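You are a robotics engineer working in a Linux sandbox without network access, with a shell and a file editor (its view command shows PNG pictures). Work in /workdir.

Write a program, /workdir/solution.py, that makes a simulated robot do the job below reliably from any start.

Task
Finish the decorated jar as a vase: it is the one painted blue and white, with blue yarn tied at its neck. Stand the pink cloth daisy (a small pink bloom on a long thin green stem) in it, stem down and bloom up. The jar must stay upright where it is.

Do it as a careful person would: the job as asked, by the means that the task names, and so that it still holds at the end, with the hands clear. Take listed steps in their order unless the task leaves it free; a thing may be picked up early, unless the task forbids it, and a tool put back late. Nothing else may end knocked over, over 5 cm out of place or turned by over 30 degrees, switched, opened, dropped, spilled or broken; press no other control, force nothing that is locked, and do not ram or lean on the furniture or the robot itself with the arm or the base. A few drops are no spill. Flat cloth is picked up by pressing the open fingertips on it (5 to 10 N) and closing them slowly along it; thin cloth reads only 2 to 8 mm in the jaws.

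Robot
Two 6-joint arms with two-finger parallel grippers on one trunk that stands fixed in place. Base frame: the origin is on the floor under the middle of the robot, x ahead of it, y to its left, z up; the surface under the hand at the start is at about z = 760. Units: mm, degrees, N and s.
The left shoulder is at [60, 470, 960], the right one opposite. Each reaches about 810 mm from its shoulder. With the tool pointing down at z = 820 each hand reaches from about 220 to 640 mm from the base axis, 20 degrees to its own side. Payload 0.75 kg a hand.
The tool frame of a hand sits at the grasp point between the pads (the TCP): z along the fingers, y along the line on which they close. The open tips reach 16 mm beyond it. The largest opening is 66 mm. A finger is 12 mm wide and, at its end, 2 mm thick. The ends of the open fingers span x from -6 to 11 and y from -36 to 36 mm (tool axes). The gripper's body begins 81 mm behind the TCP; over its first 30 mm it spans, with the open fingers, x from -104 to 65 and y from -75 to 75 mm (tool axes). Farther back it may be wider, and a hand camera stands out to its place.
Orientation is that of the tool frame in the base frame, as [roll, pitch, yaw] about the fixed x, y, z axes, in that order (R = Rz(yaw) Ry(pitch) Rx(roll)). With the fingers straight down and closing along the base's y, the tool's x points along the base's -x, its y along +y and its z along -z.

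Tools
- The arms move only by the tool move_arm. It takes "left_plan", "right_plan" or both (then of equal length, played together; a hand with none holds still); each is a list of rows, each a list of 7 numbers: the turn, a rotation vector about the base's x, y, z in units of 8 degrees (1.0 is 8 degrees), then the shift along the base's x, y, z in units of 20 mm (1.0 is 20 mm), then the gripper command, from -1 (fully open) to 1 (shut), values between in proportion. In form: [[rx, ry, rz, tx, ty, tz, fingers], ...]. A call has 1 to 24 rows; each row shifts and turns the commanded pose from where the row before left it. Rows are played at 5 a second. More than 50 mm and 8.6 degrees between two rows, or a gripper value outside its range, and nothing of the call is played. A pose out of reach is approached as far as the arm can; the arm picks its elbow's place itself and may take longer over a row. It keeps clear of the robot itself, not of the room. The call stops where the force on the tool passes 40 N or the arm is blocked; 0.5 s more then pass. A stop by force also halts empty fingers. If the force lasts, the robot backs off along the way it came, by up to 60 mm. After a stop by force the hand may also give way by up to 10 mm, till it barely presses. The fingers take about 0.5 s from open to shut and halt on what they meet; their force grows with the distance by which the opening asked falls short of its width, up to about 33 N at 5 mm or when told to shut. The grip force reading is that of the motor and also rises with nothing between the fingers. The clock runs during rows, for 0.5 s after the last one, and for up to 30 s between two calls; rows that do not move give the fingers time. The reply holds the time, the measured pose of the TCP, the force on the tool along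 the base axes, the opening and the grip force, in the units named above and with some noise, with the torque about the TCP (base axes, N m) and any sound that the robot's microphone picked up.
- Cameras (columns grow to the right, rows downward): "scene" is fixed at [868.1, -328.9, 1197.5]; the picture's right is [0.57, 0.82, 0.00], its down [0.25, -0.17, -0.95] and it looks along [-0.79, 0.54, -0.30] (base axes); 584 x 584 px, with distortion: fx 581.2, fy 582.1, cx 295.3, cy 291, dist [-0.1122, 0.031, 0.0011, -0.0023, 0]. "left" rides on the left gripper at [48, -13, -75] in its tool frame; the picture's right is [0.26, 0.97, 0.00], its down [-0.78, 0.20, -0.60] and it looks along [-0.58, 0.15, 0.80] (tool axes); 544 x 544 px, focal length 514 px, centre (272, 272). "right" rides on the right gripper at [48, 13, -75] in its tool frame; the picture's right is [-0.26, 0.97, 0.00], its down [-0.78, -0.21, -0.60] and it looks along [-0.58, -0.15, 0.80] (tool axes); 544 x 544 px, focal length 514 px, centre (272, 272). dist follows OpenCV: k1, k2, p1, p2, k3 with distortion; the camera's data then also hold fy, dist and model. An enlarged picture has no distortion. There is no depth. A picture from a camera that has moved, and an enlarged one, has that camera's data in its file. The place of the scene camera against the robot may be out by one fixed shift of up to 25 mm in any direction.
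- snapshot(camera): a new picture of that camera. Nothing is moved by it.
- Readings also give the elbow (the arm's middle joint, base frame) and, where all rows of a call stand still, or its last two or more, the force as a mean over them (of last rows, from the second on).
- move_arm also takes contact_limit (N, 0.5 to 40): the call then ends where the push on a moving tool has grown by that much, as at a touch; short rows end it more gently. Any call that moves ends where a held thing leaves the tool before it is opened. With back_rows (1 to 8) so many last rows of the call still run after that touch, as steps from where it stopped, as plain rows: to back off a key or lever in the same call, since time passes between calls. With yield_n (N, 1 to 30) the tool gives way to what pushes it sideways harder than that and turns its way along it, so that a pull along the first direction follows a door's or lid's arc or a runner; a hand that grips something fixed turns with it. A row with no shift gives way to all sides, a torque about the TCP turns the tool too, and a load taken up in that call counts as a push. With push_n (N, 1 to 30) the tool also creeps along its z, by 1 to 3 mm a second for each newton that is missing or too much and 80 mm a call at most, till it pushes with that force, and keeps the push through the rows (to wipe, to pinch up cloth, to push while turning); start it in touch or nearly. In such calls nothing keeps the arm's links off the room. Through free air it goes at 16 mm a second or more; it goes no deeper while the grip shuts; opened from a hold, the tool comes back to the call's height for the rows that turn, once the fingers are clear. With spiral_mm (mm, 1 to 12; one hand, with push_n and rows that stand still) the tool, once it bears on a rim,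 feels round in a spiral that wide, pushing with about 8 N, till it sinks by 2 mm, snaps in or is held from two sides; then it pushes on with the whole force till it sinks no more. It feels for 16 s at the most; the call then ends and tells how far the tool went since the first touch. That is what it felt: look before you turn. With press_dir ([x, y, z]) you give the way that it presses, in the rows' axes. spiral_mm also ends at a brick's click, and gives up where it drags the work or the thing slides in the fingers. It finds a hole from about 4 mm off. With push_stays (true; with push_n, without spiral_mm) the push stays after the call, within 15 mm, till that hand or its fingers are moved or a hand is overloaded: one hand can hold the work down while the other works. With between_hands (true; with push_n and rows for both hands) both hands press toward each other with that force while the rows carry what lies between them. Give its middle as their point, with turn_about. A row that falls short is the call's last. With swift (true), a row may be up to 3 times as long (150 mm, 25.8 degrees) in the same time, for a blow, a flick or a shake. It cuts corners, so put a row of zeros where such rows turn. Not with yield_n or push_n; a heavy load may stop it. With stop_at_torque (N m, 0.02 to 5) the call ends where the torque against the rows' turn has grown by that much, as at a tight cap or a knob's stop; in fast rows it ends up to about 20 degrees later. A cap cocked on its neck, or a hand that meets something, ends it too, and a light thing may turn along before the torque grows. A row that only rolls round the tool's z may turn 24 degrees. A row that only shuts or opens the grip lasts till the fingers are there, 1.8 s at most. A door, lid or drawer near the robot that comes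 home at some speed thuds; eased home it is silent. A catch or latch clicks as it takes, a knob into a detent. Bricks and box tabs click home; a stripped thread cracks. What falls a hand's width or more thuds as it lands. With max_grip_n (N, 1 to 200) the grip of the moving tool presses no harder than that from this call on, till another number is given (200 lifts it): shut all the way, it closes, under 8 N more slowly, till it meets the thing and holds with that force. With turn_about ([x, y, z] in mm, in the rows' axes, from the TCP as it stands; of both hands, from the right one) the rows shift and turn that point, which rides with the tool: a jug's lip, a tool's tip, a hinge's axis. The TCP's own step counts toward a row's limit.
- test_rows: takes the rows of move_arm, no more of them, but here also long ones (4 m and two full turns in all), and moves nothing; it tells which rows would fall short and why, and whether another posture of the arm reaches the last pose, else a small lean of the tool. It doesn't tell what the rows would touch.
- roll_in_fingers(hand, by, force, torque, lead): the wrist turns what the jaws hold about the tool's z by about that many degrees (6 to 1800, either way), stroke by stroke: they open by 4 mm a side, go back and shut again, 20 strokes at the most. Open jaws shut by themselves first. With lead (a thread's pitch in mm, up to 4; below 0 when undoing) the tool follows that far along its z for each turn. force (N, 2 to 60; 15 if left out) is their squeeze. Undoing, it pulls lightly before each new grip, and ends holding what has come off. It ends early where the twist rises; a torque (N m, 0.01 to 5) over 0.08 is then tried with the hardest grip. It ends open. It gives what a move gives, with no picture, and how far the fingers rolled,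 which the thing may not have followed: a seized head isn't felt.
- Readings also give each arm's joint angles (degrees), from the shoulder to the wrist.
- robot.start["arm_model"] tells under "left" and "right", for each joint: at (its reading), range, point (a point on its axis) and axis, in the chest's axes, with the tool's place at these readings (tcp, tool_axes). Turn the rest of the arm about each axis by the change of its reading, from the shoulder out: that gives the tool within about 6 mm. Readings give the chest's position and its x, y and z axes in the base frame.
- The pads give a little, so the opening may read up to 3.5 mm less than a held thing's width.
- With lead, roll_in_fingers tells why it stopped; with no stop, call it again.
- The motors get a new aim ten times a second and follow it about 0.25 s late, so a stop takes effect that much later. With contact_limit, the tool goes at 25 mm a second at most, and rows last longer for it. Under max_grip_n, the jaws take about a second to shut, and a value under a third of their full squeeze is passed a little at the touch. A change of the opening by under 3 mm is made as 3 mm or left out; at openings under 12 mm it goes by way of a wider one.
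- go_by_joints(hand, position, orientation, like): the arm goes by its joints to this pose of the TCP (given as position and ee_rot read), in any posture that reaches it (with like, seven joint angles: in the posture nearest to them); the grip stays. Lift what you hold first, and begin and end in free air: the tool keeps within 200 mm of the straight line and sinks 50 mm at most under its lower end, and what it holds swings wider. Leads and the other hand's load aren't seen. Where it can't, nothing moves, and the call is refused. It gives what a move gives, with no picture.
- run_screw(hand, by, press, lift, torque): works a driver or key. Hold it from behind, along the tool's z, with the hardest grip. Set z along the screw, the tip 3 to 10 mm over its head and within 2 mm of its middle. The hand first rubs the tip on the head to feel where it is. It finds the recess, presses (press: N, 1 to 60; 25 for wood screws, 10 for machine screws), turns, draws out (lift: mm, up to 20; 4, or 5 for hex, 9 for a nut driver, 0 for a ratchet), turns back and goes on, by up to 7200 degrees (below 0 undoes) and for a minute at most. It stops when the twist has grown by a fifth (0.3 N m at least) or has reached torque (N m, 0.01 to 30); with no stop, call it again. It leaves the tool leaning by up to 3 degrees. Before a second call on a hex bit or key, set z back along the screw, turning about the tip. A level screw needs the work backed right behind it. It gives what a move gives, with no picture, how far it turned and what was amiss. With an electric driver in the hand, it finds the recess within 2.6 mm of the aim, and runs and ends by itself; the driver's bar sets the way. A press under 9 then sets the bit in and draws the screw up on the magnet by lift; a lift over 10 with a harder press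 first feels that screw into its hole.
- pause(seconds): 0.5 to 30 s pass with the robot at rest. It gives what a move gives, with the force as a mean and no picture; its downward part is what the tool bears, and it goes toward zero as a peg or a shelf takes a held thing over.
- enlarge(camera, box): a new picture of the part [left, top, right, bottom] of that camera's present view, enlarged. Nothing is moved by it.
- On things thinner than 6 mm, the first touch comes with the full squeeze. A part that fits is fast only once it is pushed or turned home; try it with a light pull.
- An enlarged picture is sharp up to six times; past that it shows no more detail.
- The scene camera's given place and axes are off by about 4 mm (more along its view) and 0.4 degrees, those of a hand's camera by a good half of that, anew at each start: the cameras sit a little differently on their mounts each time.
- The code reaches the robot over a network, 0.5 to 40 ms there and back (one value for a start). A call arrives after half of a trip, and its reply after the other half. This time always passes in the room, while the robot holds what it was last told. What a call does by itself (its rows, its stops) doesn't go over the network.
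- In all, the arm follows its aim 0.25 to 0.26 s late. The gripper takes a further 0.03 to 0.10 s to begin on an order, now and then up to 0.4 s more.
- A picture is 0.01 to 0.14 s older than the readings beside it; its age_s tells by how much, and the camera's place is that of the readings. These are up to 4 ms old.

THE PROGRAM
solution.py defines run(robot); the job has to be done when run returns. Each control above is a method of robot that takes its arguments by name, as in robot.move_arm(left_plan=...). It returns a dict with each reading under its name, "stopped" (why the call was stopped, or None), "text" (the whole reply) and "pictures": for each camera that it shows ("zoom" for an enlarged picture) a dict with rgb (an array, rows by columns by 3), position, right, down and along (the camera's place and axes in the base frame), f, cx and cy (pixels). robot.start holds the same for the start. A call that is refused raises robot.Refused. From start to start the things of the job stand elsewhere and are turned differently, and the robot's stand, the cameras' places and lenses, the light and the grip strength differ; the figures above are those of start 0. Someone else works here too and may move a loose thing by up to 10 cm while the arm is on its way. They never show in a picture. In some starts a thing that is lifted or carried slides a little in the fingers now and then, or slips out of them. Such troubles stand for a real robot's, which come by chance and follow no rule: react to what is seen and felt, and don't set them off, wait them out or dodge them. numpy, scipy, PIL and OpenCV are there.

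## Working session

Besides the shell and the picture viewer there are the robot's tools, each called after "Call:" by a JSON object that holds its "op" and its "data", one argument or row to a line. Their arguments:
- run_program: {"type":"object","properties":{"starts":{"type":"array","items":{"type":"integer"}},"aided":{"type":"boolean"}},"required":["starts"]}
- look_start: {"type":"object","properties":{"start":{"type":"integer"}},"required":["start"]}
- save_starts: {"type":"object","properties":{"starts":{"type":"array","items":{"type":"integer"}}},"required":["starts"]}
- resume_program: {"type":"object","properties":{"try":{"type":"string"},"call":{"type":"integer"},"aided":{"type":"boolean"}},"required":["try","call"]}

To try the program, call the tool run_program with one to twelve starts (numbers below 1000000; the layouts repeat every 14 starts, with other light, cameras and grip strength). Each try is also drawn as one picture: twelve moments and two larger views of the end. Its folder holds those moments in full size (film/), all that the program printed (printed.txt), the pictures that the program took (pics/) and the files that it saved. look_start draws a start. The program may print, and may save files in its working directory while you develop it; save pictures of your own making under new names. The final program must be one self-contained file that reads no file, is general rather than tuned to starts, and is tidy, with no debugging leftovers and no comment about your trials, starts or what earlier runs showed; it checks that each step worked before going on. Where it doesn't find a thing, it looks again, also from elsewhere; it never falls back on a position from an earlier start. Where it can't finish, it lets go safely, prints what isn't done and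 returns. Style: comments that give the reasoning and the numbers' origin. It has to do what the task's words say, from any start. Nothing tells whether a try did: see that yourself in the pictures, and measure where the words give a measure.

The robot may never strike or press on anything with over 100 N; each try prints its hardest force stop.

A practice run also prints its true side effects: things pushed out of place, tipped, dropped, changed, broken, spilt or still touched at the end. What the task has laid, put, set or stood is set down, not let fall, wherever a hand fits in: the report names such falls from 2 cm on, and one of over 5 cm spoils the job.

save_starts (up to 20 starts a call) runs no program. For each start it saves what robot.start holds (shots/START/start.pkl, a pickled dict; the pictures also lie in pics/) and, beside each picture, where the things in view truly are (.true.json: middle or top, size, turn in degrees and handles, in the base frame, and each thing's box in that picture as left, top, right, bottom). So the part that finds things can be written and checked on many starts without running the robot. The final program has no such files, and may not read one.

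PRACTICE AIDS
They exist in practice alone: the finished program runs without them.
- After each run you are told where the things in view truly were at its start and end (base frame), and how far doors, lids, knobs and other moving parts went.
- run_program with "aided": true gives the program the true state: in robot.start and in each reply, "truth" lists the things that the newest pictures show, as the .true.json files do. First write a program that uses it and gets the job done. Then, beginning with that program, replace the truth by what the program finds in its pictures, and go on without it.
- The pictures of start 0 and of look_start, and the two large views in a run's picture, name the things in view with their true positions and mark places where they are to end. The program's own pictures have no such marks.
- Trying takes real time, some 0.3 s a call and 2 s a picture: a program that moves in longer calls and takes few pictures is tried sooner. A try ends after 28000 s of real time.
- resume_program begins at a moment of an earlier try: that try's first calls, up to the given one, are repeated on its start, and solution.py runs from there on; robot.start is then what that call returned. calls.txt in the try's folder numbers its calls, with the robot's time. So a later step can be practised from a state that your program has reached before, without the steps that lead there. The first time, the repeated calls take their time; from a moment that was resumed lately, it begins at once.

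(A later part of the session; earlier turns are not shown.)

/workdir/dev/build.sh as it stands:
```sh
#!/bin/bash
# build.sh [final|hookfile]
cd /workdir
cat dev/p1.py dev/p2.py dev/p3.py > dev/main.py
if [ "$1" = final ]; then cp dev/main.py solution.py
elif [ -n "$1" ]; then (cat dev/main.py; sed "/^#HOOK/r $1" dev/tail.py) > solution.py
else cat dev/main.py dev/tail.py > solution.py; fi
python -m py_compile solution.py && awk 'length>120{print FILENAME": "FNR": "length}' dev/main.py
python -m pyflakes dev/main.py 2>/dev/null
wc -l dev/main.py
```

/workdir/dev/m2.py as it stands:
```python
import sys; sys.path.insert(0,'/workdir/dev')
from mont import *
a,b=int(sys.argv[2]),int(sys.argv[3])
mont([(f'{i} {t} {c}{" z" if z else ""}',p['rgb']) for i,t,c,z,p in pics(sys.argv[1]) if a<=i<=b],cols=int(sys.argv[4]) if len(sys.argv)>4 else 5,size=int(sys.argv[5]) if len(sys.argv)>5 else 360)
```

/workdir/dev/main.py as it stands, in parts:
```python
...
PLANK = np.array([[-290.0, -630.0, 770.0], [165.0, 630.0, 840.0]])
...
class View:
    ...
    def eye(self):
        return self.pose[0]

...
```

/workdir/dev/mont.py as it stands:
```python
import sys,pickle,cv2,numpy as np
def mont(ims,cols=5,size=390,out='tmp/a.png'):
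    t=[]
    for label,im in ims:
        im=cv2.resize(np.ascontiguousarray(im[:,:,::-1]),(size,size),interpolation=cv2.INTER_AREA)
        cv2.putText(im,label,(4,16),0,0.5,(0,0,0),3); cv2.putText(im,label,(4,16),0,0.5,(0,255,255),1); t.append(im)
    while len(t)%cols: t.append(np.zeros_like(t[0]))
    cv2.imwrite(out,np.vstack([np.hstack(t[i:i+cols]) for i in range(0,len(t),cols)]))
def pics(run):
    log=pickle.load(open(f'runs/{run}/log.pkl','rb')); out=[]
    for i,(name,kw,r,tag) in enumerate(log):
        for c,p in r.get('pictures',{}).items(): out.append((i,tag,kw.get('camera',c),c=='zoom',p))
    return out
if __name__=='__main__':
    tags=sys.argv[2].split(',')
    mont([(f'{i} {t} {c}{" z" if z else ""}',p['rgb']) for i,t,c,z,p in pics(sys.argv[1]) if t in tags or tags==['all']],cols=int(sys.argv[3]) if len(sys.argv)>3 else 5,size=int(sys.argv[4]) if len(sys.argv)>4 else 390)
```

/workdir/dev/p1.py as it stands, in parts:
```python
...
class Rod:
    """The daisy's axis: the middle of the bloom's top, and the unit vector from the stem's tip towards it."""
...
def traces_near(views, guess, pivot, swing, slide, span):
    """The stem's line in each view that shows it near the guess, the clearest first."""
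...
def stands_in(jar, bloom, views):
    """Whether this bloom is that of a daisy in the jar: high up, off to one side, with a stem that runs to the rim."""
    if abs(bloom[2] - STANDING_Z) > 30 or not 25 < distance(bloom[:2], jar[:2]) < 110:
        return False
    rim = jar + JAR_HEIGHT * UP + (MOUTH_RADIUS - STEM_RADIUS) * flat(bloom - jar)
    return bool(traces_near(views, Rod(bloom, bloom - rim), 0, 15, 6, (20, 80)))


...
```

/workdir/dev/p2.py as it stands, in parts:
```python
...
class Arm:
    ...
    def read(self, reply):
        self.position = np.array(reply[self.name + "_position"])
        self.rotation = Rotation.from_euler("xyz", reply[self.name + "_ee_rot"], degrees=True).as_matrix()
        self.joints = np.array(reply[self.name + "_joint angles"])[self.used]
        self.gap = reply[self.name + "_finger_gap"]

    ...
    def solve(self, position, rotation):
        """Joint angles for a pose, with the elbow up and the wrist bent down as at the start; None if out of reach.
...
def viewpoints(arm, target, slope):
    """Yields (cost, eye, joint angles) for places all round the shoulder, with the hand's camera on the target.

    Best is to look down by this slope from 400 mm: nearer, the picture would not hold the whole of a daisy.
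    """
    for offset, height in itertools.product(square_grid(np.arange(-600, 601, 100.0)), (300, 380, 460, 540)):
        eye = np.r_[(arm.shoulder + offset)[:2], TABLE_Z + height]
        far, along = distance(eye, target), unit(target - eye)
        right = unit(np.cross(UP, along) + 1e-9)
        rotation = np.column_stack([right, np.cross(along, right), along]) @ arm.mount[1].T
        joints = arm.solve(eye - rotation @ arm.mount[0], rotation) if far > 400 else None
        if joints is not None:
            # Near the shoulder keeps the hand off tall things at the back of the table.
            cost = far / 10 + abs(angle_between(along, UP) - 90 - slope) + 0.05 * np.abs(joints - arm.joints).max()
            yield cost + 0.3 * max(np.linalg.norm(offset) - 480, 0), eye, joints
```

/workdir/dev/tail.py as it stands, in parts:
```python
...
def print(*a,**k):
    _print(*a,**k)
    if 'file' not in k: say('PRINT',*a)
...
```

```bash
cd /workdir && python - <<'E'
def sub(path, old, new):
    s=open(path).read(); assert s.count(old)==1,(path,old,s.count(old)); open(path,'w').write(s.replace(old,new))
sub('dev/p2.py','''        joints = arm.solve(eye - rotation @ arm.mount[0], rotation) if far > 400 else None
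''','''        joints = arm.solve(eye - rotation @ arm.mount[0], rotation) if far > 400 and eye[0] > PLANK[0, 0] else None
''')
sub('dev/p2.py','''    Best is to look down by this slope from 400 mm: nearer, the picture would not hold the whole of a daisy.
''','''    Best is to look down by this slope from 400 mm; nearer, the picture would not hold the whole of a daisy. The room
    behind the robot's stand is unknown and left alone.
''')
E
dev/build.sh; python dev/e_view.py | awk '{for(i=1;i<=NF;i++) if($i=="spread") print $(i+1), $(i+3)}' | sort -n | head -12
```

```text
1430 dev/main.py
14 104
18 109
18 34
19 22
19 54
20 14
20 14
20 20
21 14
21 58
22 21
22 58
```

Call:
{"op": "run_program", "data": {
  "starts": [44,72,86,100,114,128,142,156]
}}

```text
start 44: the program ran to its end; ended at 83 s after 95 calls; force stops 0; side effects: none; picture: runs/014_start44/film.png
truly, at the start (base frame, mm): cloth daisy middle [216.0, -702.0, 781.0], turned -162.0 degrees; leaf-patterned jar middle [34.0, -927.0, 827.0], turned 44.0 degrees
truly, at the end (base frame, mm): cloth daisy middle [29.0, -942.0, 865.0], turned 179.0 degrees; leaf-patterned jar middle [34.0, -927.0, 827.0], turned 44.0 degrees; length of yarn middle [26.0, -1088.0, 767.0]; banding wheel head middle [420.0, -1030.0, 814.0], turned to -0.0 degrees (shut 0.0, open 360.0); banding wheel middle [420.0, -1030.0, 781.0], turned 180.0 degrees; blue paint pot lid middle [345.0, -1205.0, 818.0], turned -170.0 degrees
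truly, parts that move: banding wheel head turns from 0 (shut) to 360 (open) degrees: -0 at the start, -0 to -0 on the way, -0 at the end
Trouble: the daisy is no longer where it was seen
The daisy stands in the jar.
cpu 9

start 72: the program ran to its end; ended at 68 s after 72 calls; force stops 0; side effects: none; picture: runs/014_start72/film.png
truly, at the start (base frame, mm): cloth daisy middle [216.0, -702.0, 781.0], turned -162.0 degrees; leaf-patterned jar middle [34.0, -927.0, 827.0], turned 44.0 degrees
truly, at the end (base frame, mm): cloth daisy middle [30.0, -922.0, 869.0], turned -156.0 degrees; leaf-patterned jar middle [34.0, -927.0, 827.0], turned 44.0 degrees; length of yarn middle [27.0, -1088.0, 767.0]; banding wheel head middle [420.0, -1030.0, 814.0], turned to -0.0 degrees (shut 0.0, open 360.0); banding wheel middle [420.0, -1030.0, 781.0], turned -180.0 degrees; blue paint pot lid middle [345.0, -1205.0, 818.0], turned -170.0 degrees
truly, parts that move: banding wheel head turns from 0 (shut) to 360 (open) degrees: -0 at the start, -0 to -0 on the way, -0 at the end
The daisy stands in the jar.
cpu 7

start 86: the program ran to its end; ended at 74 s after 76 calls; force stops 0; side effects: none; picture: runs/014_start86/film.png
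truly, at the start (base frame, mm): cloth daisy middle [216.0, -702.0, 781.0], turned -162.0 degrees; leaf-patterned jar middle [34.0, -927.0, 827.0], turned 44.0 degrees
truly, at the end (base frame, mm): cloth daisy middle [34.0, -932.0, 869.0], turned -161.0 degrees; leaf-patterned jar middle [34.0, -927.0, 827.0], turned 44.0 degrees; length of yarn middle [27.0, -1088.0, 767.0]; banding wheel head middle [420.0, -1030.0, 814.0], turned to -0.0 degrees (shut 0.0, open 360.0); banding wheel middle [420.0, -1030.0, 781.0], turned -180.0 degrees; blue paint pot lid middle [345.0, -1205.0, 818.0], turned -170.0 degrees
truly, parts that move: banding wheel head turns from 0 (shut) to 360 (open) degrees: -0 at the start, -0 to -0 on the way, -0 at the end
The daisy stands in the jar.
cpu 9

start 100: the program ran to its end; ended at 89 s after 89 calls; force stops 0; side effects: none; picture: runs/014_start100/film.png
truly, at the start (base frame, mm): cloth daisy middle [216.0, -702.0, 781.0], turned -162.0 degrees; leaf-patterned jar middle [34.0, -927.0, 827.0], turned 44.0 degrees
truly, at the end (base frame, mm): cloth daisy middle [33.0, -930.0, 869.0], turned -164.0 degrees; leaf-patterned jar middle [34.0, -927.0, 827.0], turned 44.0 degrees
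truly, parts that move: banding wheel head turns from 0 (shut) to 360 (open) degrees: -0 at the start, -0 to -0 on the way, -0 at the end
The daisy stands in the jar.
cpu 9

start 114: the program ran to its end; ended at 80 s after 88 calls; force stops 0; side effects: none; picture: runs/014_start114/film.png
truly, at the start (base frame, mm): cloth daisy middle [216.0, -702.0, 781.0], turned -162.0 degrees; leaf-patterned jar middle [34.0, -927.0, 827.0], turned 44.0 degrees
truly, at the end (base frame, mm): cloth daisy middle [34.0, -931.0, 869.0], turned -146.0 degrees; leaf-patterned jar middle [34.0, -927.0, 827.0], turned 44.0 degrees; length of yarn middle [26.0, -1088.0, 767.0]; banding wheel head middle [420.0, -1030.0, 814.0], turned to -0.0 degrees (shut 0.0, open 360.0); banding wheel middle [420.0, -1030.0, 781.0], turned 180.0 degrees
truly, parts that move: banding wheel head turns from 0 (shut) to 360 (open) degrees: -0 at the start, -0 to -0 on the way, -0 at the end
The daisy stands in the jar.
cpu 8

start 128: the program ran to its end; ended at 85 s after 82 calls; force stops 0; side effects: none; picture: runs/014_start128/film.png
truly, at the start (base frame, mm): cloth daisy middle [216.0, -702.0, 781.0], turned -162.0 degrees; leaf-patterned jar middle [34.0, -927.0, 827.0], turned 44.0 degrees
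truly, at the end (base frame, mm): cloth daisy middle [30.0, -922.0, 868.0], turned -162.0 degrees; leaf-patterned jar middle [34.0, -927.0, 827.0], turned 44.0 degrees
truly, parts that move: banding wheel head turns from 0 (shut) to 360 (open) degrees: -0 at the start, -0 to -0 on the way, -0 at the end
The daisy stands in the jar.
cpu 8

start 142: the program ran to its end; ended at 72 s after 74 calls; force stops 0; side effects: none; picture: runs/014_start142/film.png
truly, at the start (base frame, mm): cloth daisy middle [216.0, -702.0, 781.0], turned -162.0 degrees; leaf-patterned jar middle [34.0, -927.0, 827.0], turned 44.0 degrees
truly, at the end (base frame, mm): cloth daisy middle [30.0, -922.0, 869.0], turned -157.0 degrees; leaf-patterned jar middle [34.0, -927.0, 827.0], turned 44.0 degrees; length of yarn middle [27.0, -1088.0, 767.0]; banding wheel head middle [420.0, -1030.0, 814.0], turned to -0.0 degrees (shut 0.0, open 360.0); banding wheel middle [420.0, -1030.0, 781.0], turned -180.0 degrees; blue paint pot lid middle [345.0, -1205.0, 818.0], turned -170.0 degrees
truly, parts that move: banding wheel head turns from 0 (shut) to 360 (open) degrees: -0 at the start, -0 to -0 on the way, -0 at the end
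The daisy stands in the jar.
cpu 7

start 156: the program ran to its end; ended at 73 s after 82 calls; force stops 0; side effects: none; picture: runs/014_start156/film.png
truly, at the start (base frame, mm): cloth daisy middle [216.0, -702.0, 781.0], turned -162.0 degrees; leaf-patterned jar middle [34.0, -927.0, 827.0], turned 44.0 degrees
truly, at the end (base frame, mm): cloth daisy middle [32.0, -924.0, 868.0], turned -166.0 degrees; leaf-patterned jar middle [34.0, -927.0, 827.0], turned 44.0 degrees; length of yarn middle [27.0, -1088.0, 767.0]; banding wheel head middle [420.0, -1030.0, 814.0], turned to -0.0 degrees (shut 0.0, open 360.0); banding wheel middle [420.0, -1030.0, 781.0], turned -180.0 degrees; blue paint pot lid middle [345.0, -1205.0, 818.0], turned -170.0 degrees
truly, parts that move: banding wheel head turns from 0 (shut) to 360 (open) degrees: -0 at the start, -0 to -0 on the way, -0 at the end
The daisy stands in the jar.
cpu 7
```

```bash
cd /workdir && cat runs/014_start44/say.txt | cut -c1-220 | sed -n 1,30p; for s in 44 72 86 100 114 128 142 156; do echo == $s; grep -E "aim|held tip|spread [1-9]|stands|PRINT|STOP" runs/014_start$s/say.txt | cut -c1-150; done
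```

```text
[4 2s] look [('s', 0, ([0., 0., 0., 0., 0., 0.])), ('l', 0, ([0., 0., 0., 0., 0., 0.])), ('r', 0, ([0., 0., 0., 0., 0., 0.]))] jar [  12.7 -965.   760. ] 
[5 2s]     bloom 0.71 slid -0.7 
[5 2s]    resting scene 169 [[ 118.6 -724.3  779.4]  [ 322.1 -657.3  761.6]] 
[5 2s] spot [[ 118.6 -724.3  779.4]  [ 322.1 -657.3  761.6]] 
[5 2s] plan (35, 'right', (32, -1, 15, 0), 190) cpu 0.2 
[7 11s] aim left True [106.2   5.4  67.3 -13.2  70.7   4.5] 
[15 20s] look [('s', 263, ([-0. , -0.6, -0.2, -7.1, -0.3, -2.1])), ('l', 115, ([-1.1, -3.7, -3.4, -2.8, -1.1,  5.8])), ('r', 60, ([ 2.6, -0.4, -2.1,  3.8,  3.2, -2. ]))] jar [  24.9 -936.1  760. ] 
[15 20s]     traces ['r'] [('r', 53, 73)] spread 0 
[15 20s]     traces ['s', 'l'] [('s', 172, 189), ('l', 76, 189)] spread 10 
[15 20s]     bloom 0.73 slid 10.2 
[15 20s]   lying moved [-14.4 -18.7  -0.3] height [16.5  1.3] 
[16 24s]     settle left [ 0.3 -1.3  1. ] calls 1 
[20 25s] look [('s', 263, ([-0. , -0.6, -0.3, -7.2, -1.2, -2. ])), ('r', 53, ([ 2.6, -1. , -2.2,  3.3,  1.3, -2.2]))] jar [  26.3 -933.1  760. ] 
[20 25s]     traces ['r'] [] spread 0 
[20 25s] PRINT Trouble: the daisy is no longer where it was seen 
[25 28s] look [('s', 316, ([-0.1, -0.6, -0.3, -8.7, -2. , -3.4])), ('l', 115, ([-1.1, -3.6, -3.5, -4. , -0.7,  6.6])), ('r', 146, ([ 2.9, -0.4, -2.1,  1.8,  1.2, -1.7]))] jar [  19.7 -939.3  760. ] 
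[26 28s]     bloom 0.42 slid -13.3 
[26 28s]    resting scene 32 [[  25.4 -739.6  778.4]  [ 228.5 -671.3  760.6]] 
[26 28s]     bloom 0.68 slid 0.2 
[26 28s]    resting right 99 [[  26.8 -736.   779.5]  [ 232.8 -677.   761.7]] 
[26 28s] spot [[  26.8 -736.   779.5]  [ 232.8 -677.   761.7]] 
[26 28s] plan (26, 'right', (32, -1, 5, 0), 200) cpu 0.1 
[27 30s] aim left True [106.1   5.8  65.8 -12.7  71.    4.3] 
[34 32s] look [('s', 408, ([-0.1, -0.6, -0.3, -9.2, -4.8, -5.1])), ('l', 164, ([-1.1, -3.6, -3.5, -3.2, -1.2,  6.7])), ('r', 146, ([ 2.7,  0. , -2.7,  0. ,  2.1, -3.4]))] jar [  19.3 -939.7  760. ] 
[34 32s]     traces ['r'] [('r', 61, 68)] spread 0 
[34 32s]     traces ['s', 'l'] [('s', 130, 189)] spread 0 
[34 32s]     bloom 0.65 slid -8.0 
[34 32s]   lying moved [-1.6  0.2 -2.2] height [14.6  1.5] 
[37 37s]     settle left [0.4 0.  1. ] calls 3 
[41 38s] look [('s', 408, ([-0.1, -0.6, -0.3, -9.1, -4.6, -5. ])), ('r', 191, ([ 2.6, -0.3, -2.6,  0.7,  1.6, -3.8]))] jar [  25.5 -933.5  760. ] 
== 44
[7 11s] aim left True [106.2   5.4  67.3 -13.2  70.7   4.5] 
[15 20s]     traces ['s', 'l'] [('s', 172, 189), ('l', 76, 189)] spread 10 
[20 25s] PRINT Trouble: the daisy is no longer where it was seen 
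[27 30s] aim left True [106.1   5.8  65.8 -12.7  71.    4.3] 
[66 60s]     traces ['s', 'l'] [('s', 155, 160), ('l', 132, 160)] spread 41 
[66 60s]   held tip [-11.4 -12.9 203. ] moved [[-9.2  2.5  5. ]  [-7.7 -7.2  5. ]] tilt 1.7 swing 3 rimgap 35 
[73 64s]     traces ['s', 'l'] [('s', 151, 160), ('l', 114, 160)] spread 41 
[73 64s]   held tip [ -0.1  -1.3 160.6] moved [[ 2.2 -0.   0.1]  [-1.1  0.2  0.1]] tilt 0.9 swing 3 rimgap 36 
[79 67s]     traces ['s', 'l'] [('s', 131, 143), ('l', 106, 143)] spread 42 
[79 67s]   held tip [ -1.6  -1.6 110.8] moved [[ 0.5  1.2  0.7]  [-1.3 -1.6  0.7]] tilt 1.1 swing 4 rimgap 37 
[85 70s]     traces ['s', 'l'] [('s', 74, 86), ('l', 52, 86)] spread 41 
[85 70s]   held tip [-3.8  4.9 53.9] moved [[ 2.6 -3.4  0.3]  [-3.5  0.9  0.5]] tilt 2.1 swing 4 rimgap 39 
[95 83s]     stands_in False [ 81.3 151.8 244.3] 
[95 83s]     traces ['s', 'l'] [('s', 60, 60), ('l', 54, 60)] spread 35 
[95 83s]     stands_in True [-50.4 -11.8 202.4] 
[95 83s] stands True 
[95 83s] PRINT The daisy stands in the jar. 
== 72
[7 11s] aim left True [106.6   6.6  65.1 -15.   72.8   7.9] 
[15 20s]     traces ['s', 'l'] [('s', 118, 189), ('l', 79, 189)] spread 59 
[43 45s]     traces ['s', 'l'] [('l', 145, 160), ('s', 120, 160)] spread 86 
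[43 45s]   held tip [ -1.9  -6.7 203.9] moved [[-3.3  3.1  6.1]  [-4.7 -0.9  6. ]] tilt 0.3 swing 1 rimgap 35 
[50 49s]     traces ['s', 'l'] [('l', 122, 160), ('s', 118, 160)] spread 87 
[50 49s]   held tip [ -1.5   3.4 159.5] moved [[ 1.2 -2.2  0.6]  [-0.8  1.6  0.7]] tilt 1.5 swing 1 rimgap 35 
[56 52s]     traces ['s', 'l'] [('l', 123, 145), ('s', 102, 145)] spread 86 
[56 52s]   held tip [ -0.7  -1.1 112.9] moved [[ 0.5  1.1  1.2]  [-1.7 -2.3  1.2]] tilt 1.2 swing 2 rimgap 36 
[62 56s]     traces ['s', 'l'] [('l', 60, 88), ('s', 48, 88)] spread 86 
[62 56s]   held tip [-0.8 -2.3 56.1] moved [[ 1.1  1.3  0.6]  [-2.7 -3.3  0.7]] tilt 1.6 swing 3 rimgap 38 
[72 68s]     traces ['s', 'l'] [('l', 60, 60), ('s', 41, 60)] spread 87 
[72 68s]     stands_in True [-46.2 -18.1 202.1] 
[72 68s] stands True 
[72 68s] PRINT The daisy stands in the jar. 
== 86
[7 11s] aim left True [106.2   6.2  65.6 -13.2  71.8   5.2] 
[15 21s]     traces ['s', 'l'] [('s', 155, 189), ('l', 87, 189)] spread 72 
[44 48s]     traces ['s', 'l'] [('l', 147, 160), ('s', 142, 160)] spread 71 
[44 48s]   held tip [ -0.8  -8.1 201.6] moved [[ 2.3  2.9  3.1]  [-2.7 -1.   3.1]] tilt 1.2 swing 2 rimgap 36 
[51 53s]     traces ['s', 'l'] [('l', 138, 160), ('s', 135, 160)] spread 71 
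[51 53s]   held tip [  1.1  -1.5 159.9] moved [[-0.1 -1.1  0.5]  [-0.2 -0.9  0.5]] tilt 0.0 swing 2 rimgap 36 
[59 58s]     traces ['s', 'l'] [('l', 123, 142), ('s', 100, 142)] spread 71 
[59 58s]   held tip [  0.9  -0.6 110.6] moved [[-1.4  0.2  1.1]  [ 1.  -1.   1.2]] tilt 0.6 swing 2 rimgap 36 
[66 61s]     traces ['s', 'l'] [('l', 78, 88), ('s', 37, 88)] spread 70 
[66 61s]   held tip [-3.6 -3.1 55.4] moved [[ 2.   2.5  0. ]  [-4.2 -3.8  0.2]] tilt 2.5 swing 4 rimgap 39 
[76 74s]     traces ['s', 'l'] [('l', 60, 60), ('s', 50, 60)] spread 82 
[76 74s]     stands_in True [-42.2 -23.8 204.4] 
[76 74s] stands True 
[76 74s] PRINT The daisy stands in the jar. 
== 100
[8 11s] aim left True [105.8   5.7  66.3 -12.8  71.5   4.4] 
[16 21s]     traces ['s', 'l'] [('s', 140, 189), ('l', 73, 189)] spread 89 
[46 46s]     traces ['s', 'l'] [('l', 136, 160), ('s', 110, 160)] spread 88 
[46 46s]   held tip [ -1.   -1.8 202.2] moved [[ 1.4  7.8  4.6]  [-1.5  3.5  4.6]] tilt 0.9 swing 1 rimgap 36 
[56 52s]     traces ['s', 'l'] [('l', 130, 160), ('s', 85, 160)] spread 87 
[56 52s]   held tip [ -1.   -1.4 158. ] moved [[ 0.  -2.2 -0.1]  [-0.7 -0.7 -0. ]] tilt 0.9 swing 1 rimgap 36 
[64 56s]     traces ['s', 'l'] [('l', 117, 144), ('s', 78, 144)] spread 88 
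[64 56s]   held tip [ -2.2  -1.1 112.5] moved [[ 0.8  0.4  1.1]  [-0.9 -1.9  1.2]] tilt 1.0 swing 2 rimgap 37 
[71 60s]   held tip [ 0.6  3.2 55.2] moved [[ 0.4  0.  -0.5]  [-0.4 -0.  -0.5]] tilt 0.3 swing 2 rimgap 37 
[81 72s]     stands_in False [ -43.5 -133.   178.1] 
[84 87s] aim right True [-148.6    1.8   81.6   27.1  103.2 -111.5] 
[89 88s]     stands_in False [ 190.  -507.6   51.1] 
[89 88s]     stands_in False [ 192.5 -511.6   72.2] 
[89 88s]     stands_in True [-48.7  52.5 226.4] 
[89 88s] stands True 
[89 88s] PRINT The daisy stands in the jar. 
== 114
[7 10s] aim left True [105.4   5.8  66.3 -10.8  71.    1.4] 
[53 54s]     traces ['s', 'l'] [('l', 139, 160), ('s', 78, 160)] spread 62 
[53 54s]   held tip [-15.4  -8.3 199.8] moved [[ 1.2  3.6 -0.4]  [-9.4 -3.9  0.1]] tilt 3.6 swing 3 rimgap 39 
[61 58s]     traces ['s', 'l'] [('l', 125, 160), ('s', 94, 160)] spread 62 
[61 58s]   held tip [ -0.   -0.7 160.6] moved [[-0.6 -1.5  0.2]  [ 0.7  0.7  0.3]] tilt 0.5 swing 3 rimgap 38 
[70 64s]     traces ['s', 'l'] [('l', 112, 139), ('s', 83, 139)] spread 62 
[70 64s]   held tip [ -0.4   0.2 108.6] moved [[ 1.3 -0.1  2.4]  [-1.4 -2.5  2.4]] tilt 0.9 swing 4 rimgap 39 
[78 68s]     traces ['s', 'l'] [('l', 61, 88), ('s', 33, 88)] spread 62 
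[78 68s]   held tip [ 0.2 -0.1 55.1] moved [[-0.5  1.5  0.5]  [-0.4 -1.2  0.6]] tilt 0.8 swing 4 rimgap 39 
[88 80s]     traces ['s', 'l'] [('l', 60, 60), ('s', 44, 60)] spread 57 
[88 80s]     stands_in True [-36.3 -23.2 199.6] 
[88 80s] stands True 
[88 80s] PRINT The daisy stands in the jar. 
== 128
[8 11s] aim left True [105.7   5.9  66.3 -12.8  71.9   4.9] 
[16 21s]     traces ['s', 'l'] [('s', 165, 189), ('l', 72, 189)] spread 70 
[45 46s]     traces ['s', 'l'] [('l', 140, 160), ('s', 79, 160)] spread 75 
[45 46s]   held tip [  7.   -5.  203.8] moved [[ 4.8  2.2  8.2]  [ 3.9 -0.7  8.2]] tilt 0.2 swing 1 rimgap 35 
[52 50s]     traces ['s', 'l'] [('l', 118, 160), ('s', 78, 160)] spread 74 
[52 50s]   held tip [ -1.   -0.6 159.1] moved [[ 0.5 -1.  -0.3]  [-1.7 -0.6 -0.3]] tilt 0.7 swing 1 rimgap 35 
[58 54s]     traces ['s', 'l'] [('l', 117, 143), ('s', 63, 143)] spread 74 
[58 54s]   held tip [ -3.1   2.5 110.3] moved [[ 1.1 -1.7  0.2]  [-1.5 -0.7  0.2]] tilt 0.9 swing 2 rimgap 36 
[64 57s]   held tip [-1.8  1.6 56.9] moved [[ 0.8  0.1  0.2]  [-3.  -0.2  0.3]] tilt 1.0 swing 3 rimgap 38 
[74 69s]     stands_in False [-52.4 151.6 242.1] 
[77 83s] aim right True [-132.3   22.1   36.7   16.2  123.8 -103.5] 
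[82 84s]     stands_in False [-53.7 150.1 242.6] 
[82 84s]     traces ['l', 's', 'r'] [('l', 55, 60), ('r', 54, 60), ('s', 40, 60)] spread 85 
[82 84s]     stands_in True [-50.7 -10.  202.7] 
[82 84s] stands True 
[82 84s] PRINT The daisy stands in the jar. 
== 142
[7 11s] aim left True [106.4   6.5  65.6 -14.8  72.5   7.7] 
[15 21s]     traces ['s', 'l'] [('s', 136, 189), ('l', 74, 189)] spread 73 
[43 47s]     traces ['s', 'l'] [('l', 150, 160), ('s', 125, 160)] spread 81 
[43 47s]   held tip [ -8.6  -6.5 203.6] moved [[ -6.9   0.7   3.3]  [-10.1   0.5   3.3]] tilt 0.8 swing 1 rimgap 48 
[50 51s]     traces ['s', 'l'] [('l', 131, 160), ('s', 120, 160)] spread 80 
[50 51s]   held tip [ -0.8  -0.5 158.3] moved [[ 0.2  0.4 -0.3]  [-0.8 -1.5 -0.3]] tilt 0.5 swing 1 rimgap 49 
[57 55s]     traces ['s', 'l'] [('l', 120, 141), ('s', 101, 141)] spread 80 
[57 55s]   held tip [ -0.5  -0.6 109.4] moved [[-1.  -0.7  1.1]  [-2.8 -2.5  1.1]] tilt 0.5 swing 2 rimgap 50 
[64 60s]     traces ['s', 'l'] [('l', 70, 87), ('s', 46, 87)] spread 81 
[64 60s]   held tip [-4.3  1.7 53.7] moved [[ 1.  -0.5 -0.2]  [-4.  -1.5 -0.1]] tilt 1.3 swing 3 rimgap 52 
[74 72s]     traces ['s', 'l'] [('l', 60, 60), ('s', 49, 60)] spread 77 
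[74 72s]     stands_in True [-46.1 -15.  201.9] 
[74 72s] stands True 
[74 72s] PRINT The daisy stands in the jar. 
== 156
[7 11s] aim left True [106.3   6.3  65.7 -15.   72.3   7.8] 
[15 20s]     traces ['s', 'l'] [('s', 103, 189), ('l', 92, 189)] spread 43 
[49 50s]     traces ['s', 'l'] [('l', 157, 160), ('s', 123, 160)] spread 85 
[49 50s]   held tip [ -2.5  -9.4 197.6] moved [[-0.7 -1.5 -0.3]  [-3.3 -3.1 -0.3]] tilt 0.8 swing 1 rimgap 35 
[57 54s]     traces ['s', 'l'] [('l', 140, 160), ('s', 123, 160)] spread 86 
[57 54s]   held tip [  0.9  -3.  160.6] moved [[ 0.2  1.   1.1]  [-0.7 -2.2  1.1]] tilt 0.9 swing 2 rimgap 36 
[65 58s]     traces ['s', 'l'] [('l', 119, 144), ('s', 107, 144)] spread 86 
[65 58s]   held tip [ -1.8  -1.2 112.1] moved [[ 0.3 -0.8  1.3]  [-1.9 -0.   1.3]] tilt 0.5 swing 2 rimgap 37 
[72 61s]     traces ['s', 'l'] [('l', 67, 89), ('s', 50, 89)] spread 85 
[72 61s]   held tip [-5.8  2.4 57.2] moved [[ 2.1  0.9  0.8]  [-4.7 -1.7  1. ]] tilt 2.2 swing 4 rimgap 39 
[82 73s]     traces ['s', 'l'] [('l', 60, 60), ('s', 51, 60)] spread 89 
[82 73s]     stands_in True [-47.  -11.7 201.5] 
[82 73s] stands True 
[82 73s] PRINT The daisy stands in the jar. 
```

```bash
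cd /workdir && cat runs/014_start100/say.txt | cut -c1-220 | tail -22; python dev/m2.py 014_start100 66 89 5 400
```

```text
[59 55s] holds True gap 0.0 calls 1 
[64 56s] look [('s', 519, ([ 0.8, -0.3, -0.2,  4.1,  2. , -3.8])), ('l', 170, ([-1.2, -3.4, -3.4, -2.6, -6.5,  3.1]))] jar [  22.2 -927.7  760. ] 
[64 56s]     traces ['s', 'l'] [('l', 117, 144), ('s', 78, 144)] spread 88 
[64 56s]     bloom 0.52 slid 1.1 
[64 56s]   held tip [ -2.2  -1.1 112.5] moved [[ 0.8  0.4  1.1]  [-0.9 -1.9  1.2]] tilt 1.0 swing 2 rimgap 37 
[65 59s]     settle left [-0.7  0.4 -0.6] calls 1 
[66 59s] holds True gap 0.0 calls 1 
[71 60s] look [('s', 519, ([ 0.8, -0.3, -0.2,  4.1,  2. , -3.8])), ('l', 170, ([-1.2, -3.4, -3.4, -2.6, -6.5,  3.1]))] jar [  21.7 -929.8  760. ] 
[71 60s]     traces ['s', 'l'] [('l', 56, 89)] spread 0 
[71 60s]     bloom 0.48 slid -0.5 
[71 60s]   held tip [ 0.6  3.2 55.2] moved [[ 0.4  0.  -0.5]  [-0.4 -0.  -0.5]] tilt 0.3 swing 2 rimgap 37 
[74 66s] fingers -1.0 gap 66.0 at [  16.4 -932.   945.5] 
[81 72s] look [('s', 519, ([ 0.8, -0.3, -0.2,  4.1,  2. , -3.8])), ('l', 170, ([-1.2, -3.4, -3.4, -2.6, -6.5,  3.1]))] jar [  21.9 -930.   760. ] 
[81 72s]     stands_in False [ -43.5 -133.   178.1] 
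[84 87s] aim right True [-148.6    1.8   81.6   27.1  103.2 -111.5] 
[89 88s] look [('s', 682, ([ 0.8, -0.3, -0.1,  4.4,  1. , -2.5])), ('r', 163, ([ 1.8, -2.7, -0.7, 11. ,  7.1,  6.8]))] jar [  21.6 -929.5  760. ] 
[89 88s]     stands_in False [ 190.  -507.6   51.1] 
[89 88s]     stands_in False [ 192.5 -511.6   72.2] 
[89 88s]     traces ['l', 's', 'r'] [('l', 60, 60)] spread 0 
[89 88s]     stands_in True [-48.7  52.5 226.4] 
[89 88s] stands True 
[89 88s] PRINT The daisy stands in the jar. 
```

View /workdir/tmp/a.png

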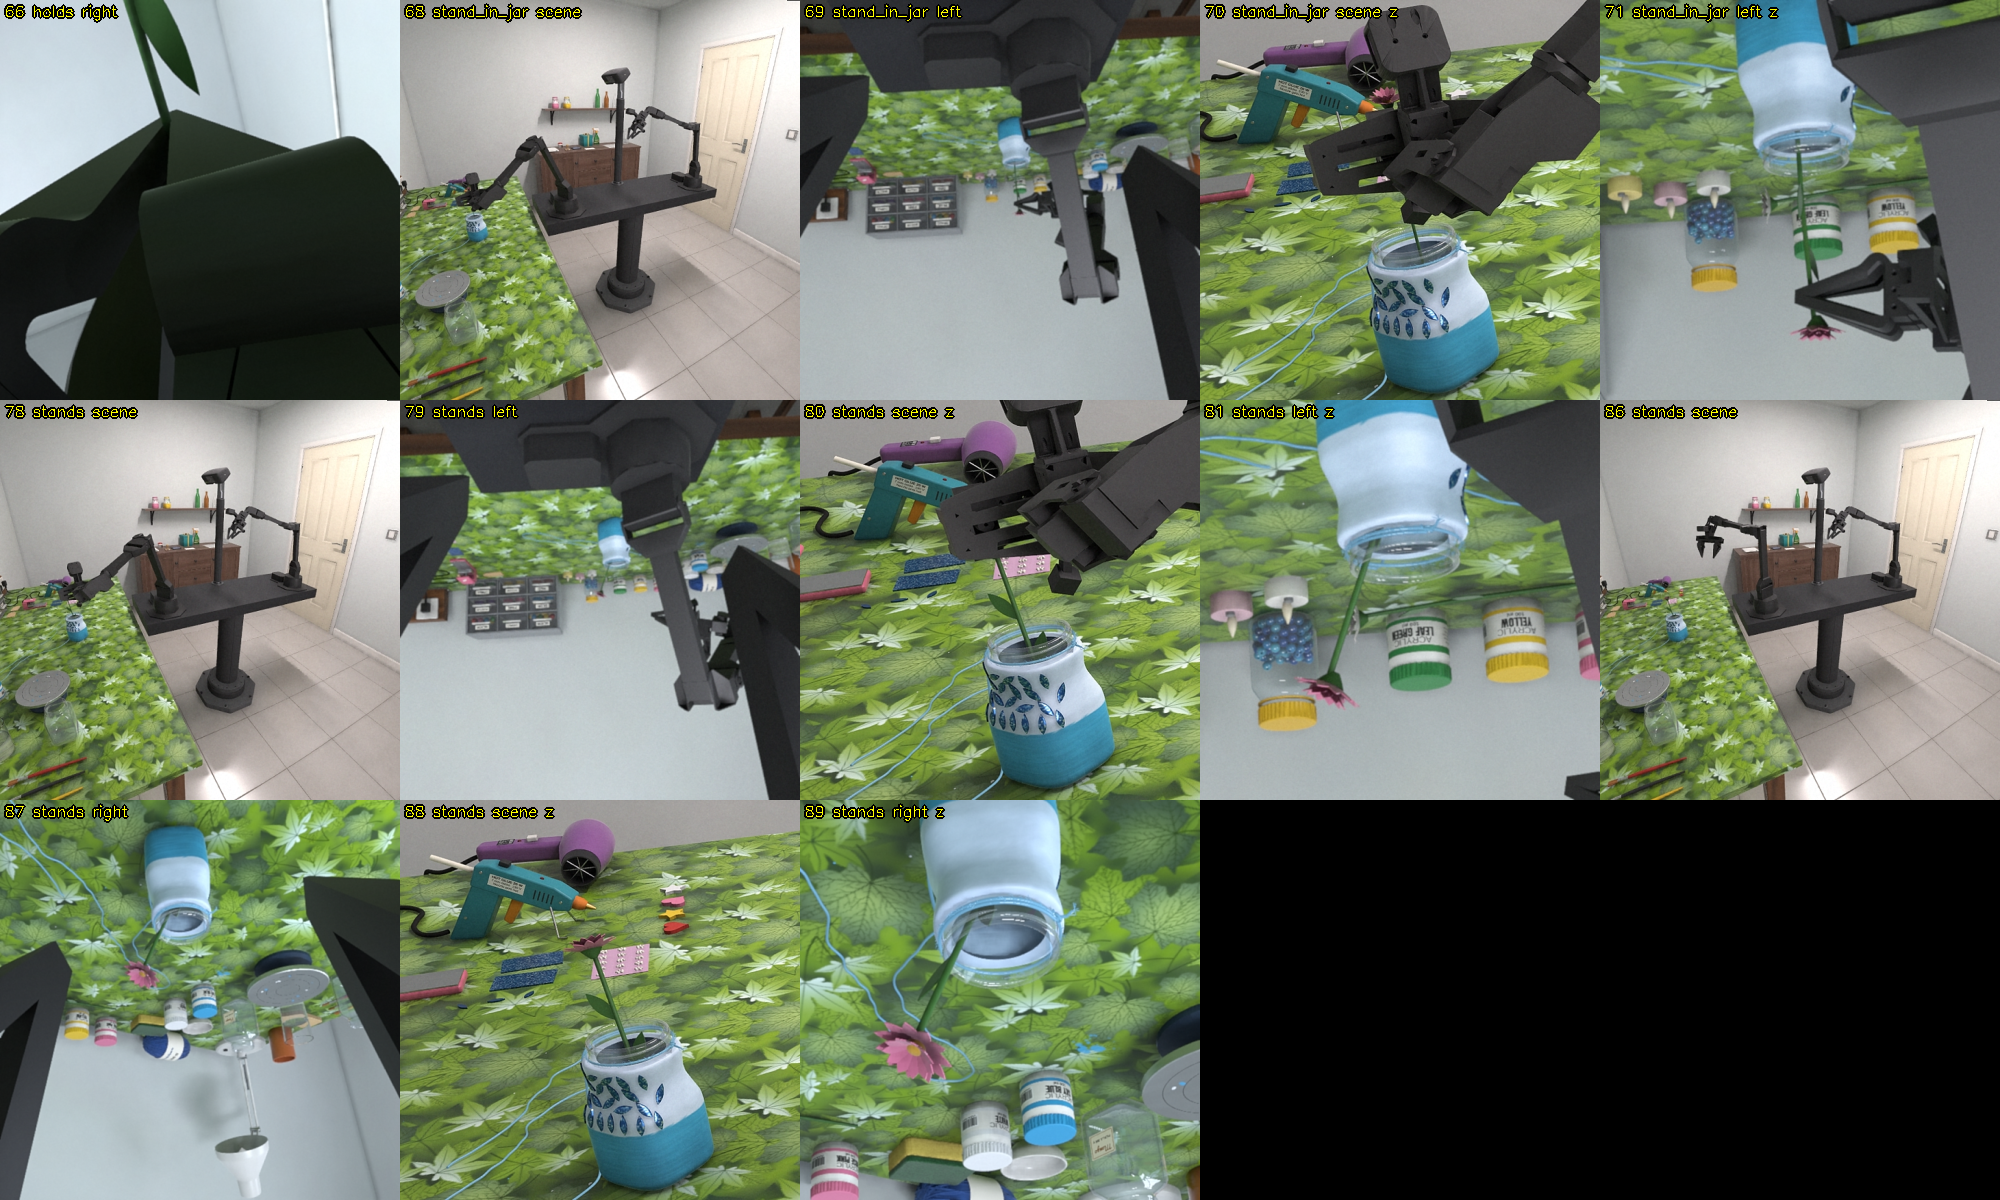

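```bash
cd /workdir && python - <<'E'
def sub(path, old, new):
    s=open(path).read(); assert s.count(old)==1,(path,old,s.count(old)); open(path,'w').write(s.replace(old,new))
sub('dev/p1.py','''    """Whether this bloom is that of a daisy in the jar: high up, off to one side, with a stem that runs to the rim."""''','''    """Whether a bloom is that of a daisy in the jar: high up, off to one side, and in two views with a stem to the rim."""''')
sub('dev/p1.py','''    return bool(traces_near(views, Rod(bloom, bloom - rim), 0, 15, 6, (20, 80)))''','''    return len(traces_near(views, Rod(bloom, bloom - rim), 0, 15, 6, (20, 80))) > 1''')
sub('dev/p1.py','''"""Whether a bloom is that of a daisy in the jar: high up, off to one side, and in two views with a stem to the rim."""''','''"""Whether the bloom's daisy is in the jar: it is high up, off to one side, and two views show a stem to the rim."""''')
E
dev/build.sh; python - <<'E'
import sys; sys.path.insert(0,'/workdir/dev')
from mont import *
from PIL import Image
import numpy as np
mont([(str(i),np.array(Image.open(f'/workdir/shots/{i}/pics/000_scene.png').convert('RGB'))) for i in range(20)],cols=5,size=400)
E
```

```text
1430 dev/main.py
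```

View /workdir/tmp/a.png

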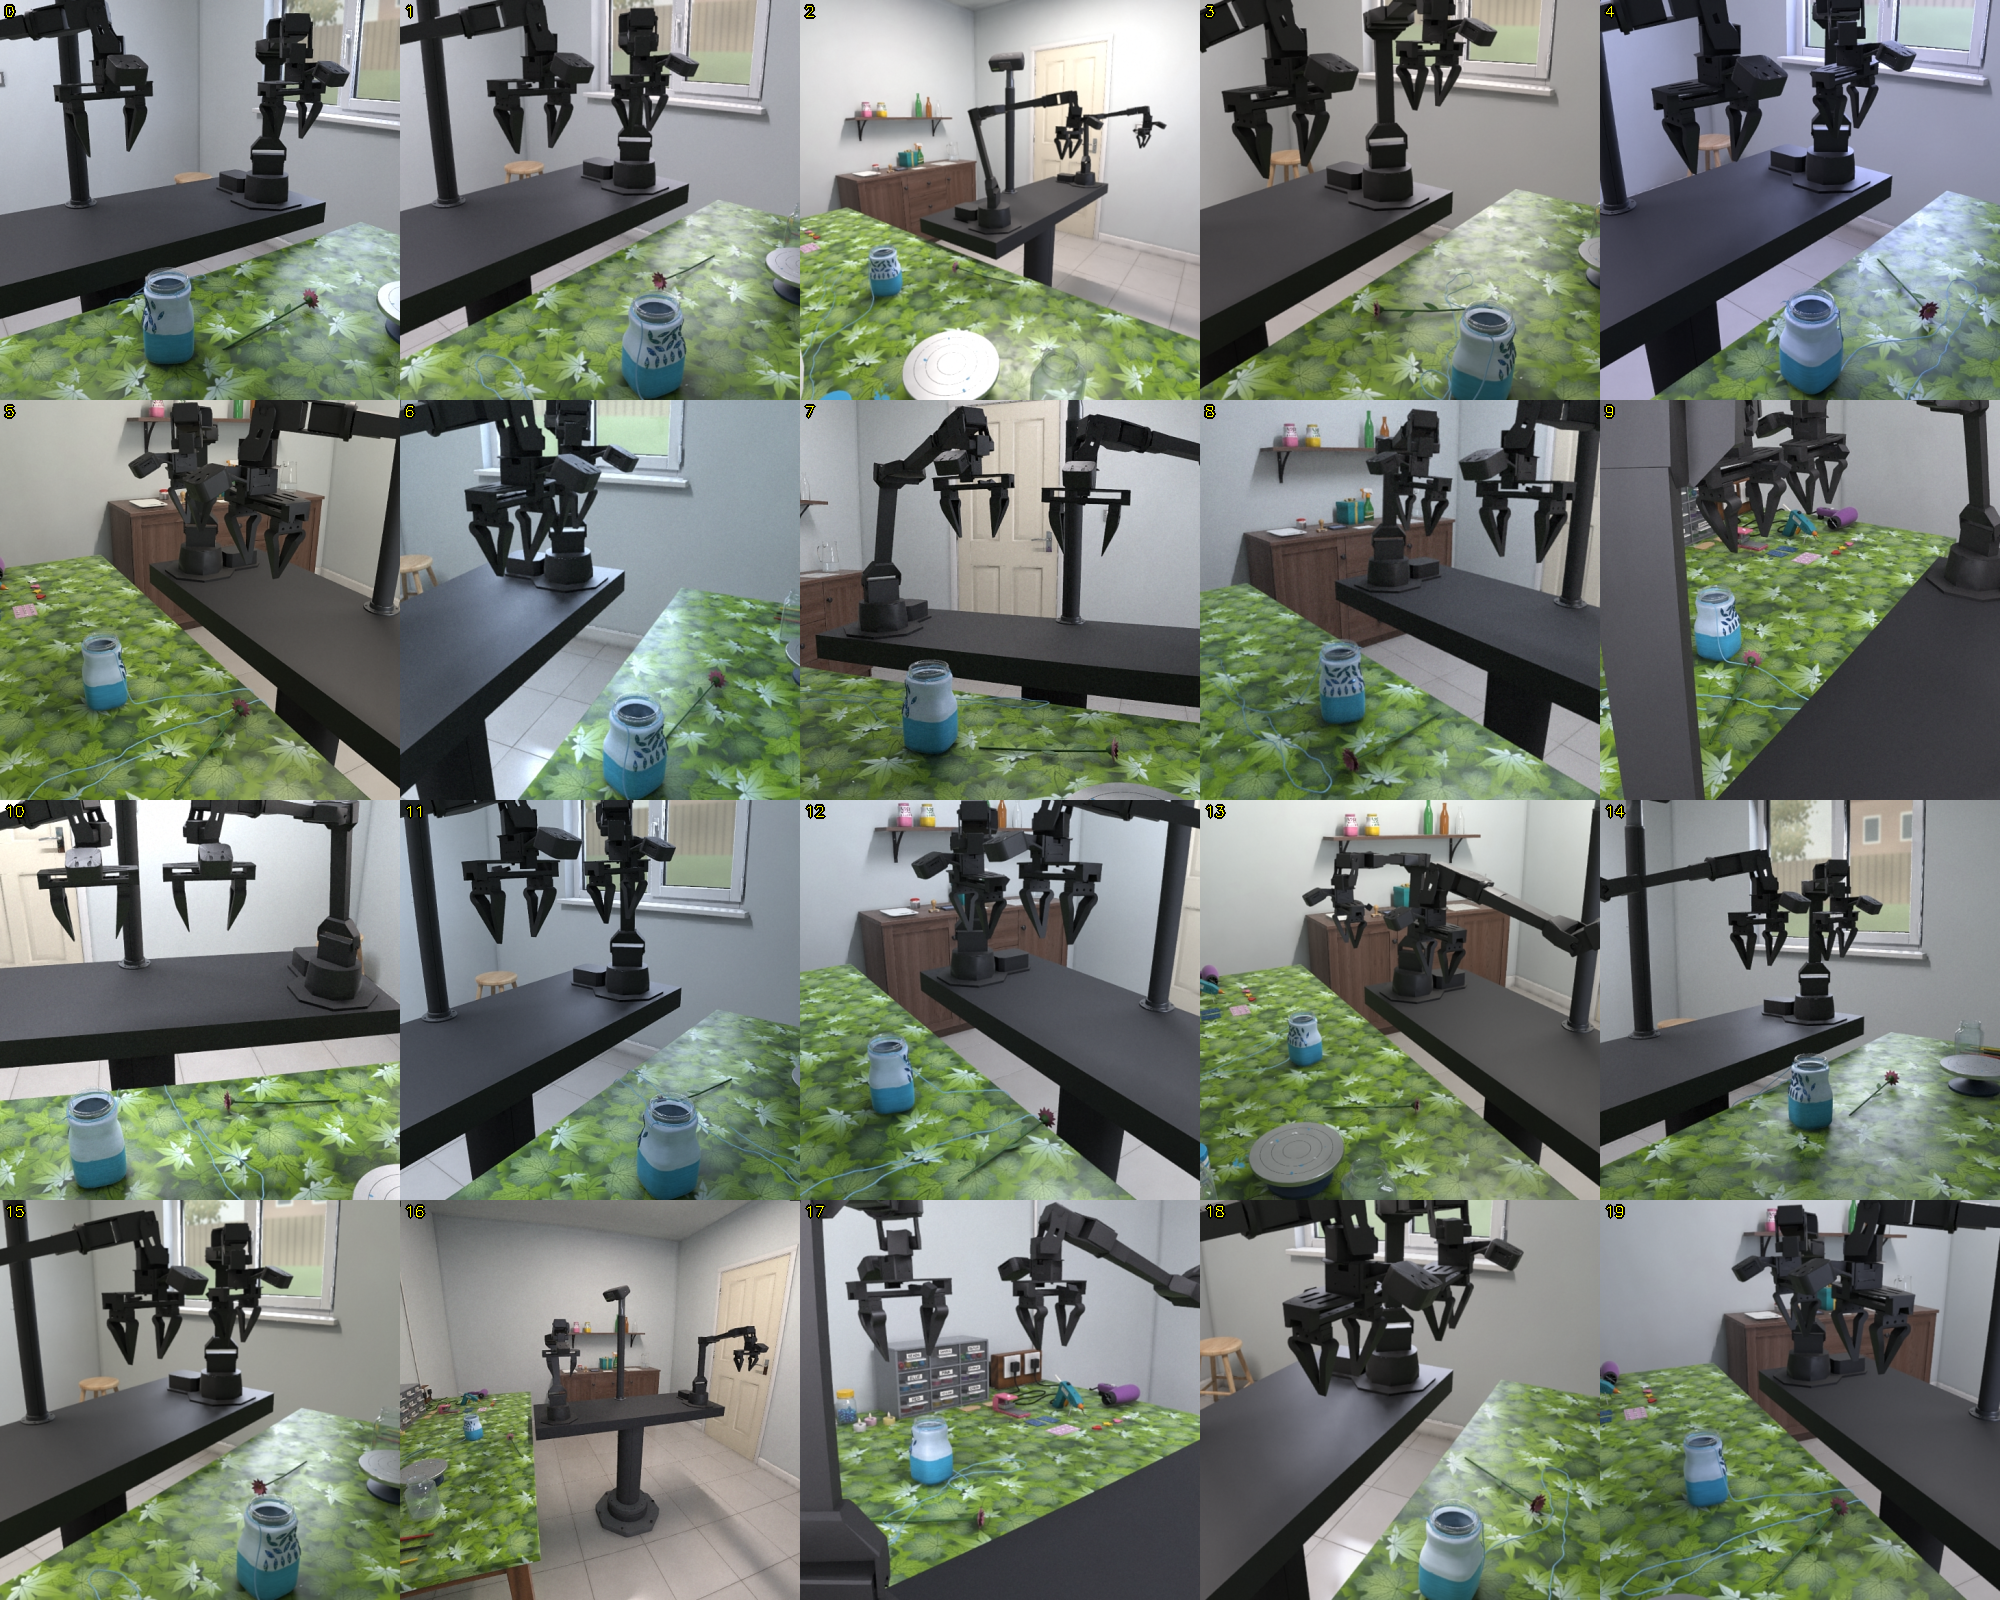

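```bash
cd /workdir && python - <<'E'
import sys; sys.path.insert(0,'/workdir/dev')
from mont import *
L=[]
for run in ['014_start100','014_start128','013_start58','013_start55','013_start54','013_start49','013_start50']:
    for i,t,c,z,p in pics(run):
        if t=='stands' and not z and c!='scene':
            if not L or np.linalg.norm(np.array(p['position'])-L[-1][2])>20:
                L.append((f'{run[4:]} {i} {c}',p['rgb'],np.array(p['position'])))
print(len(L))
mont([(a,b) for a,b,_ in L[:24]],cols=6,size=330)
E
```

```text
28
```

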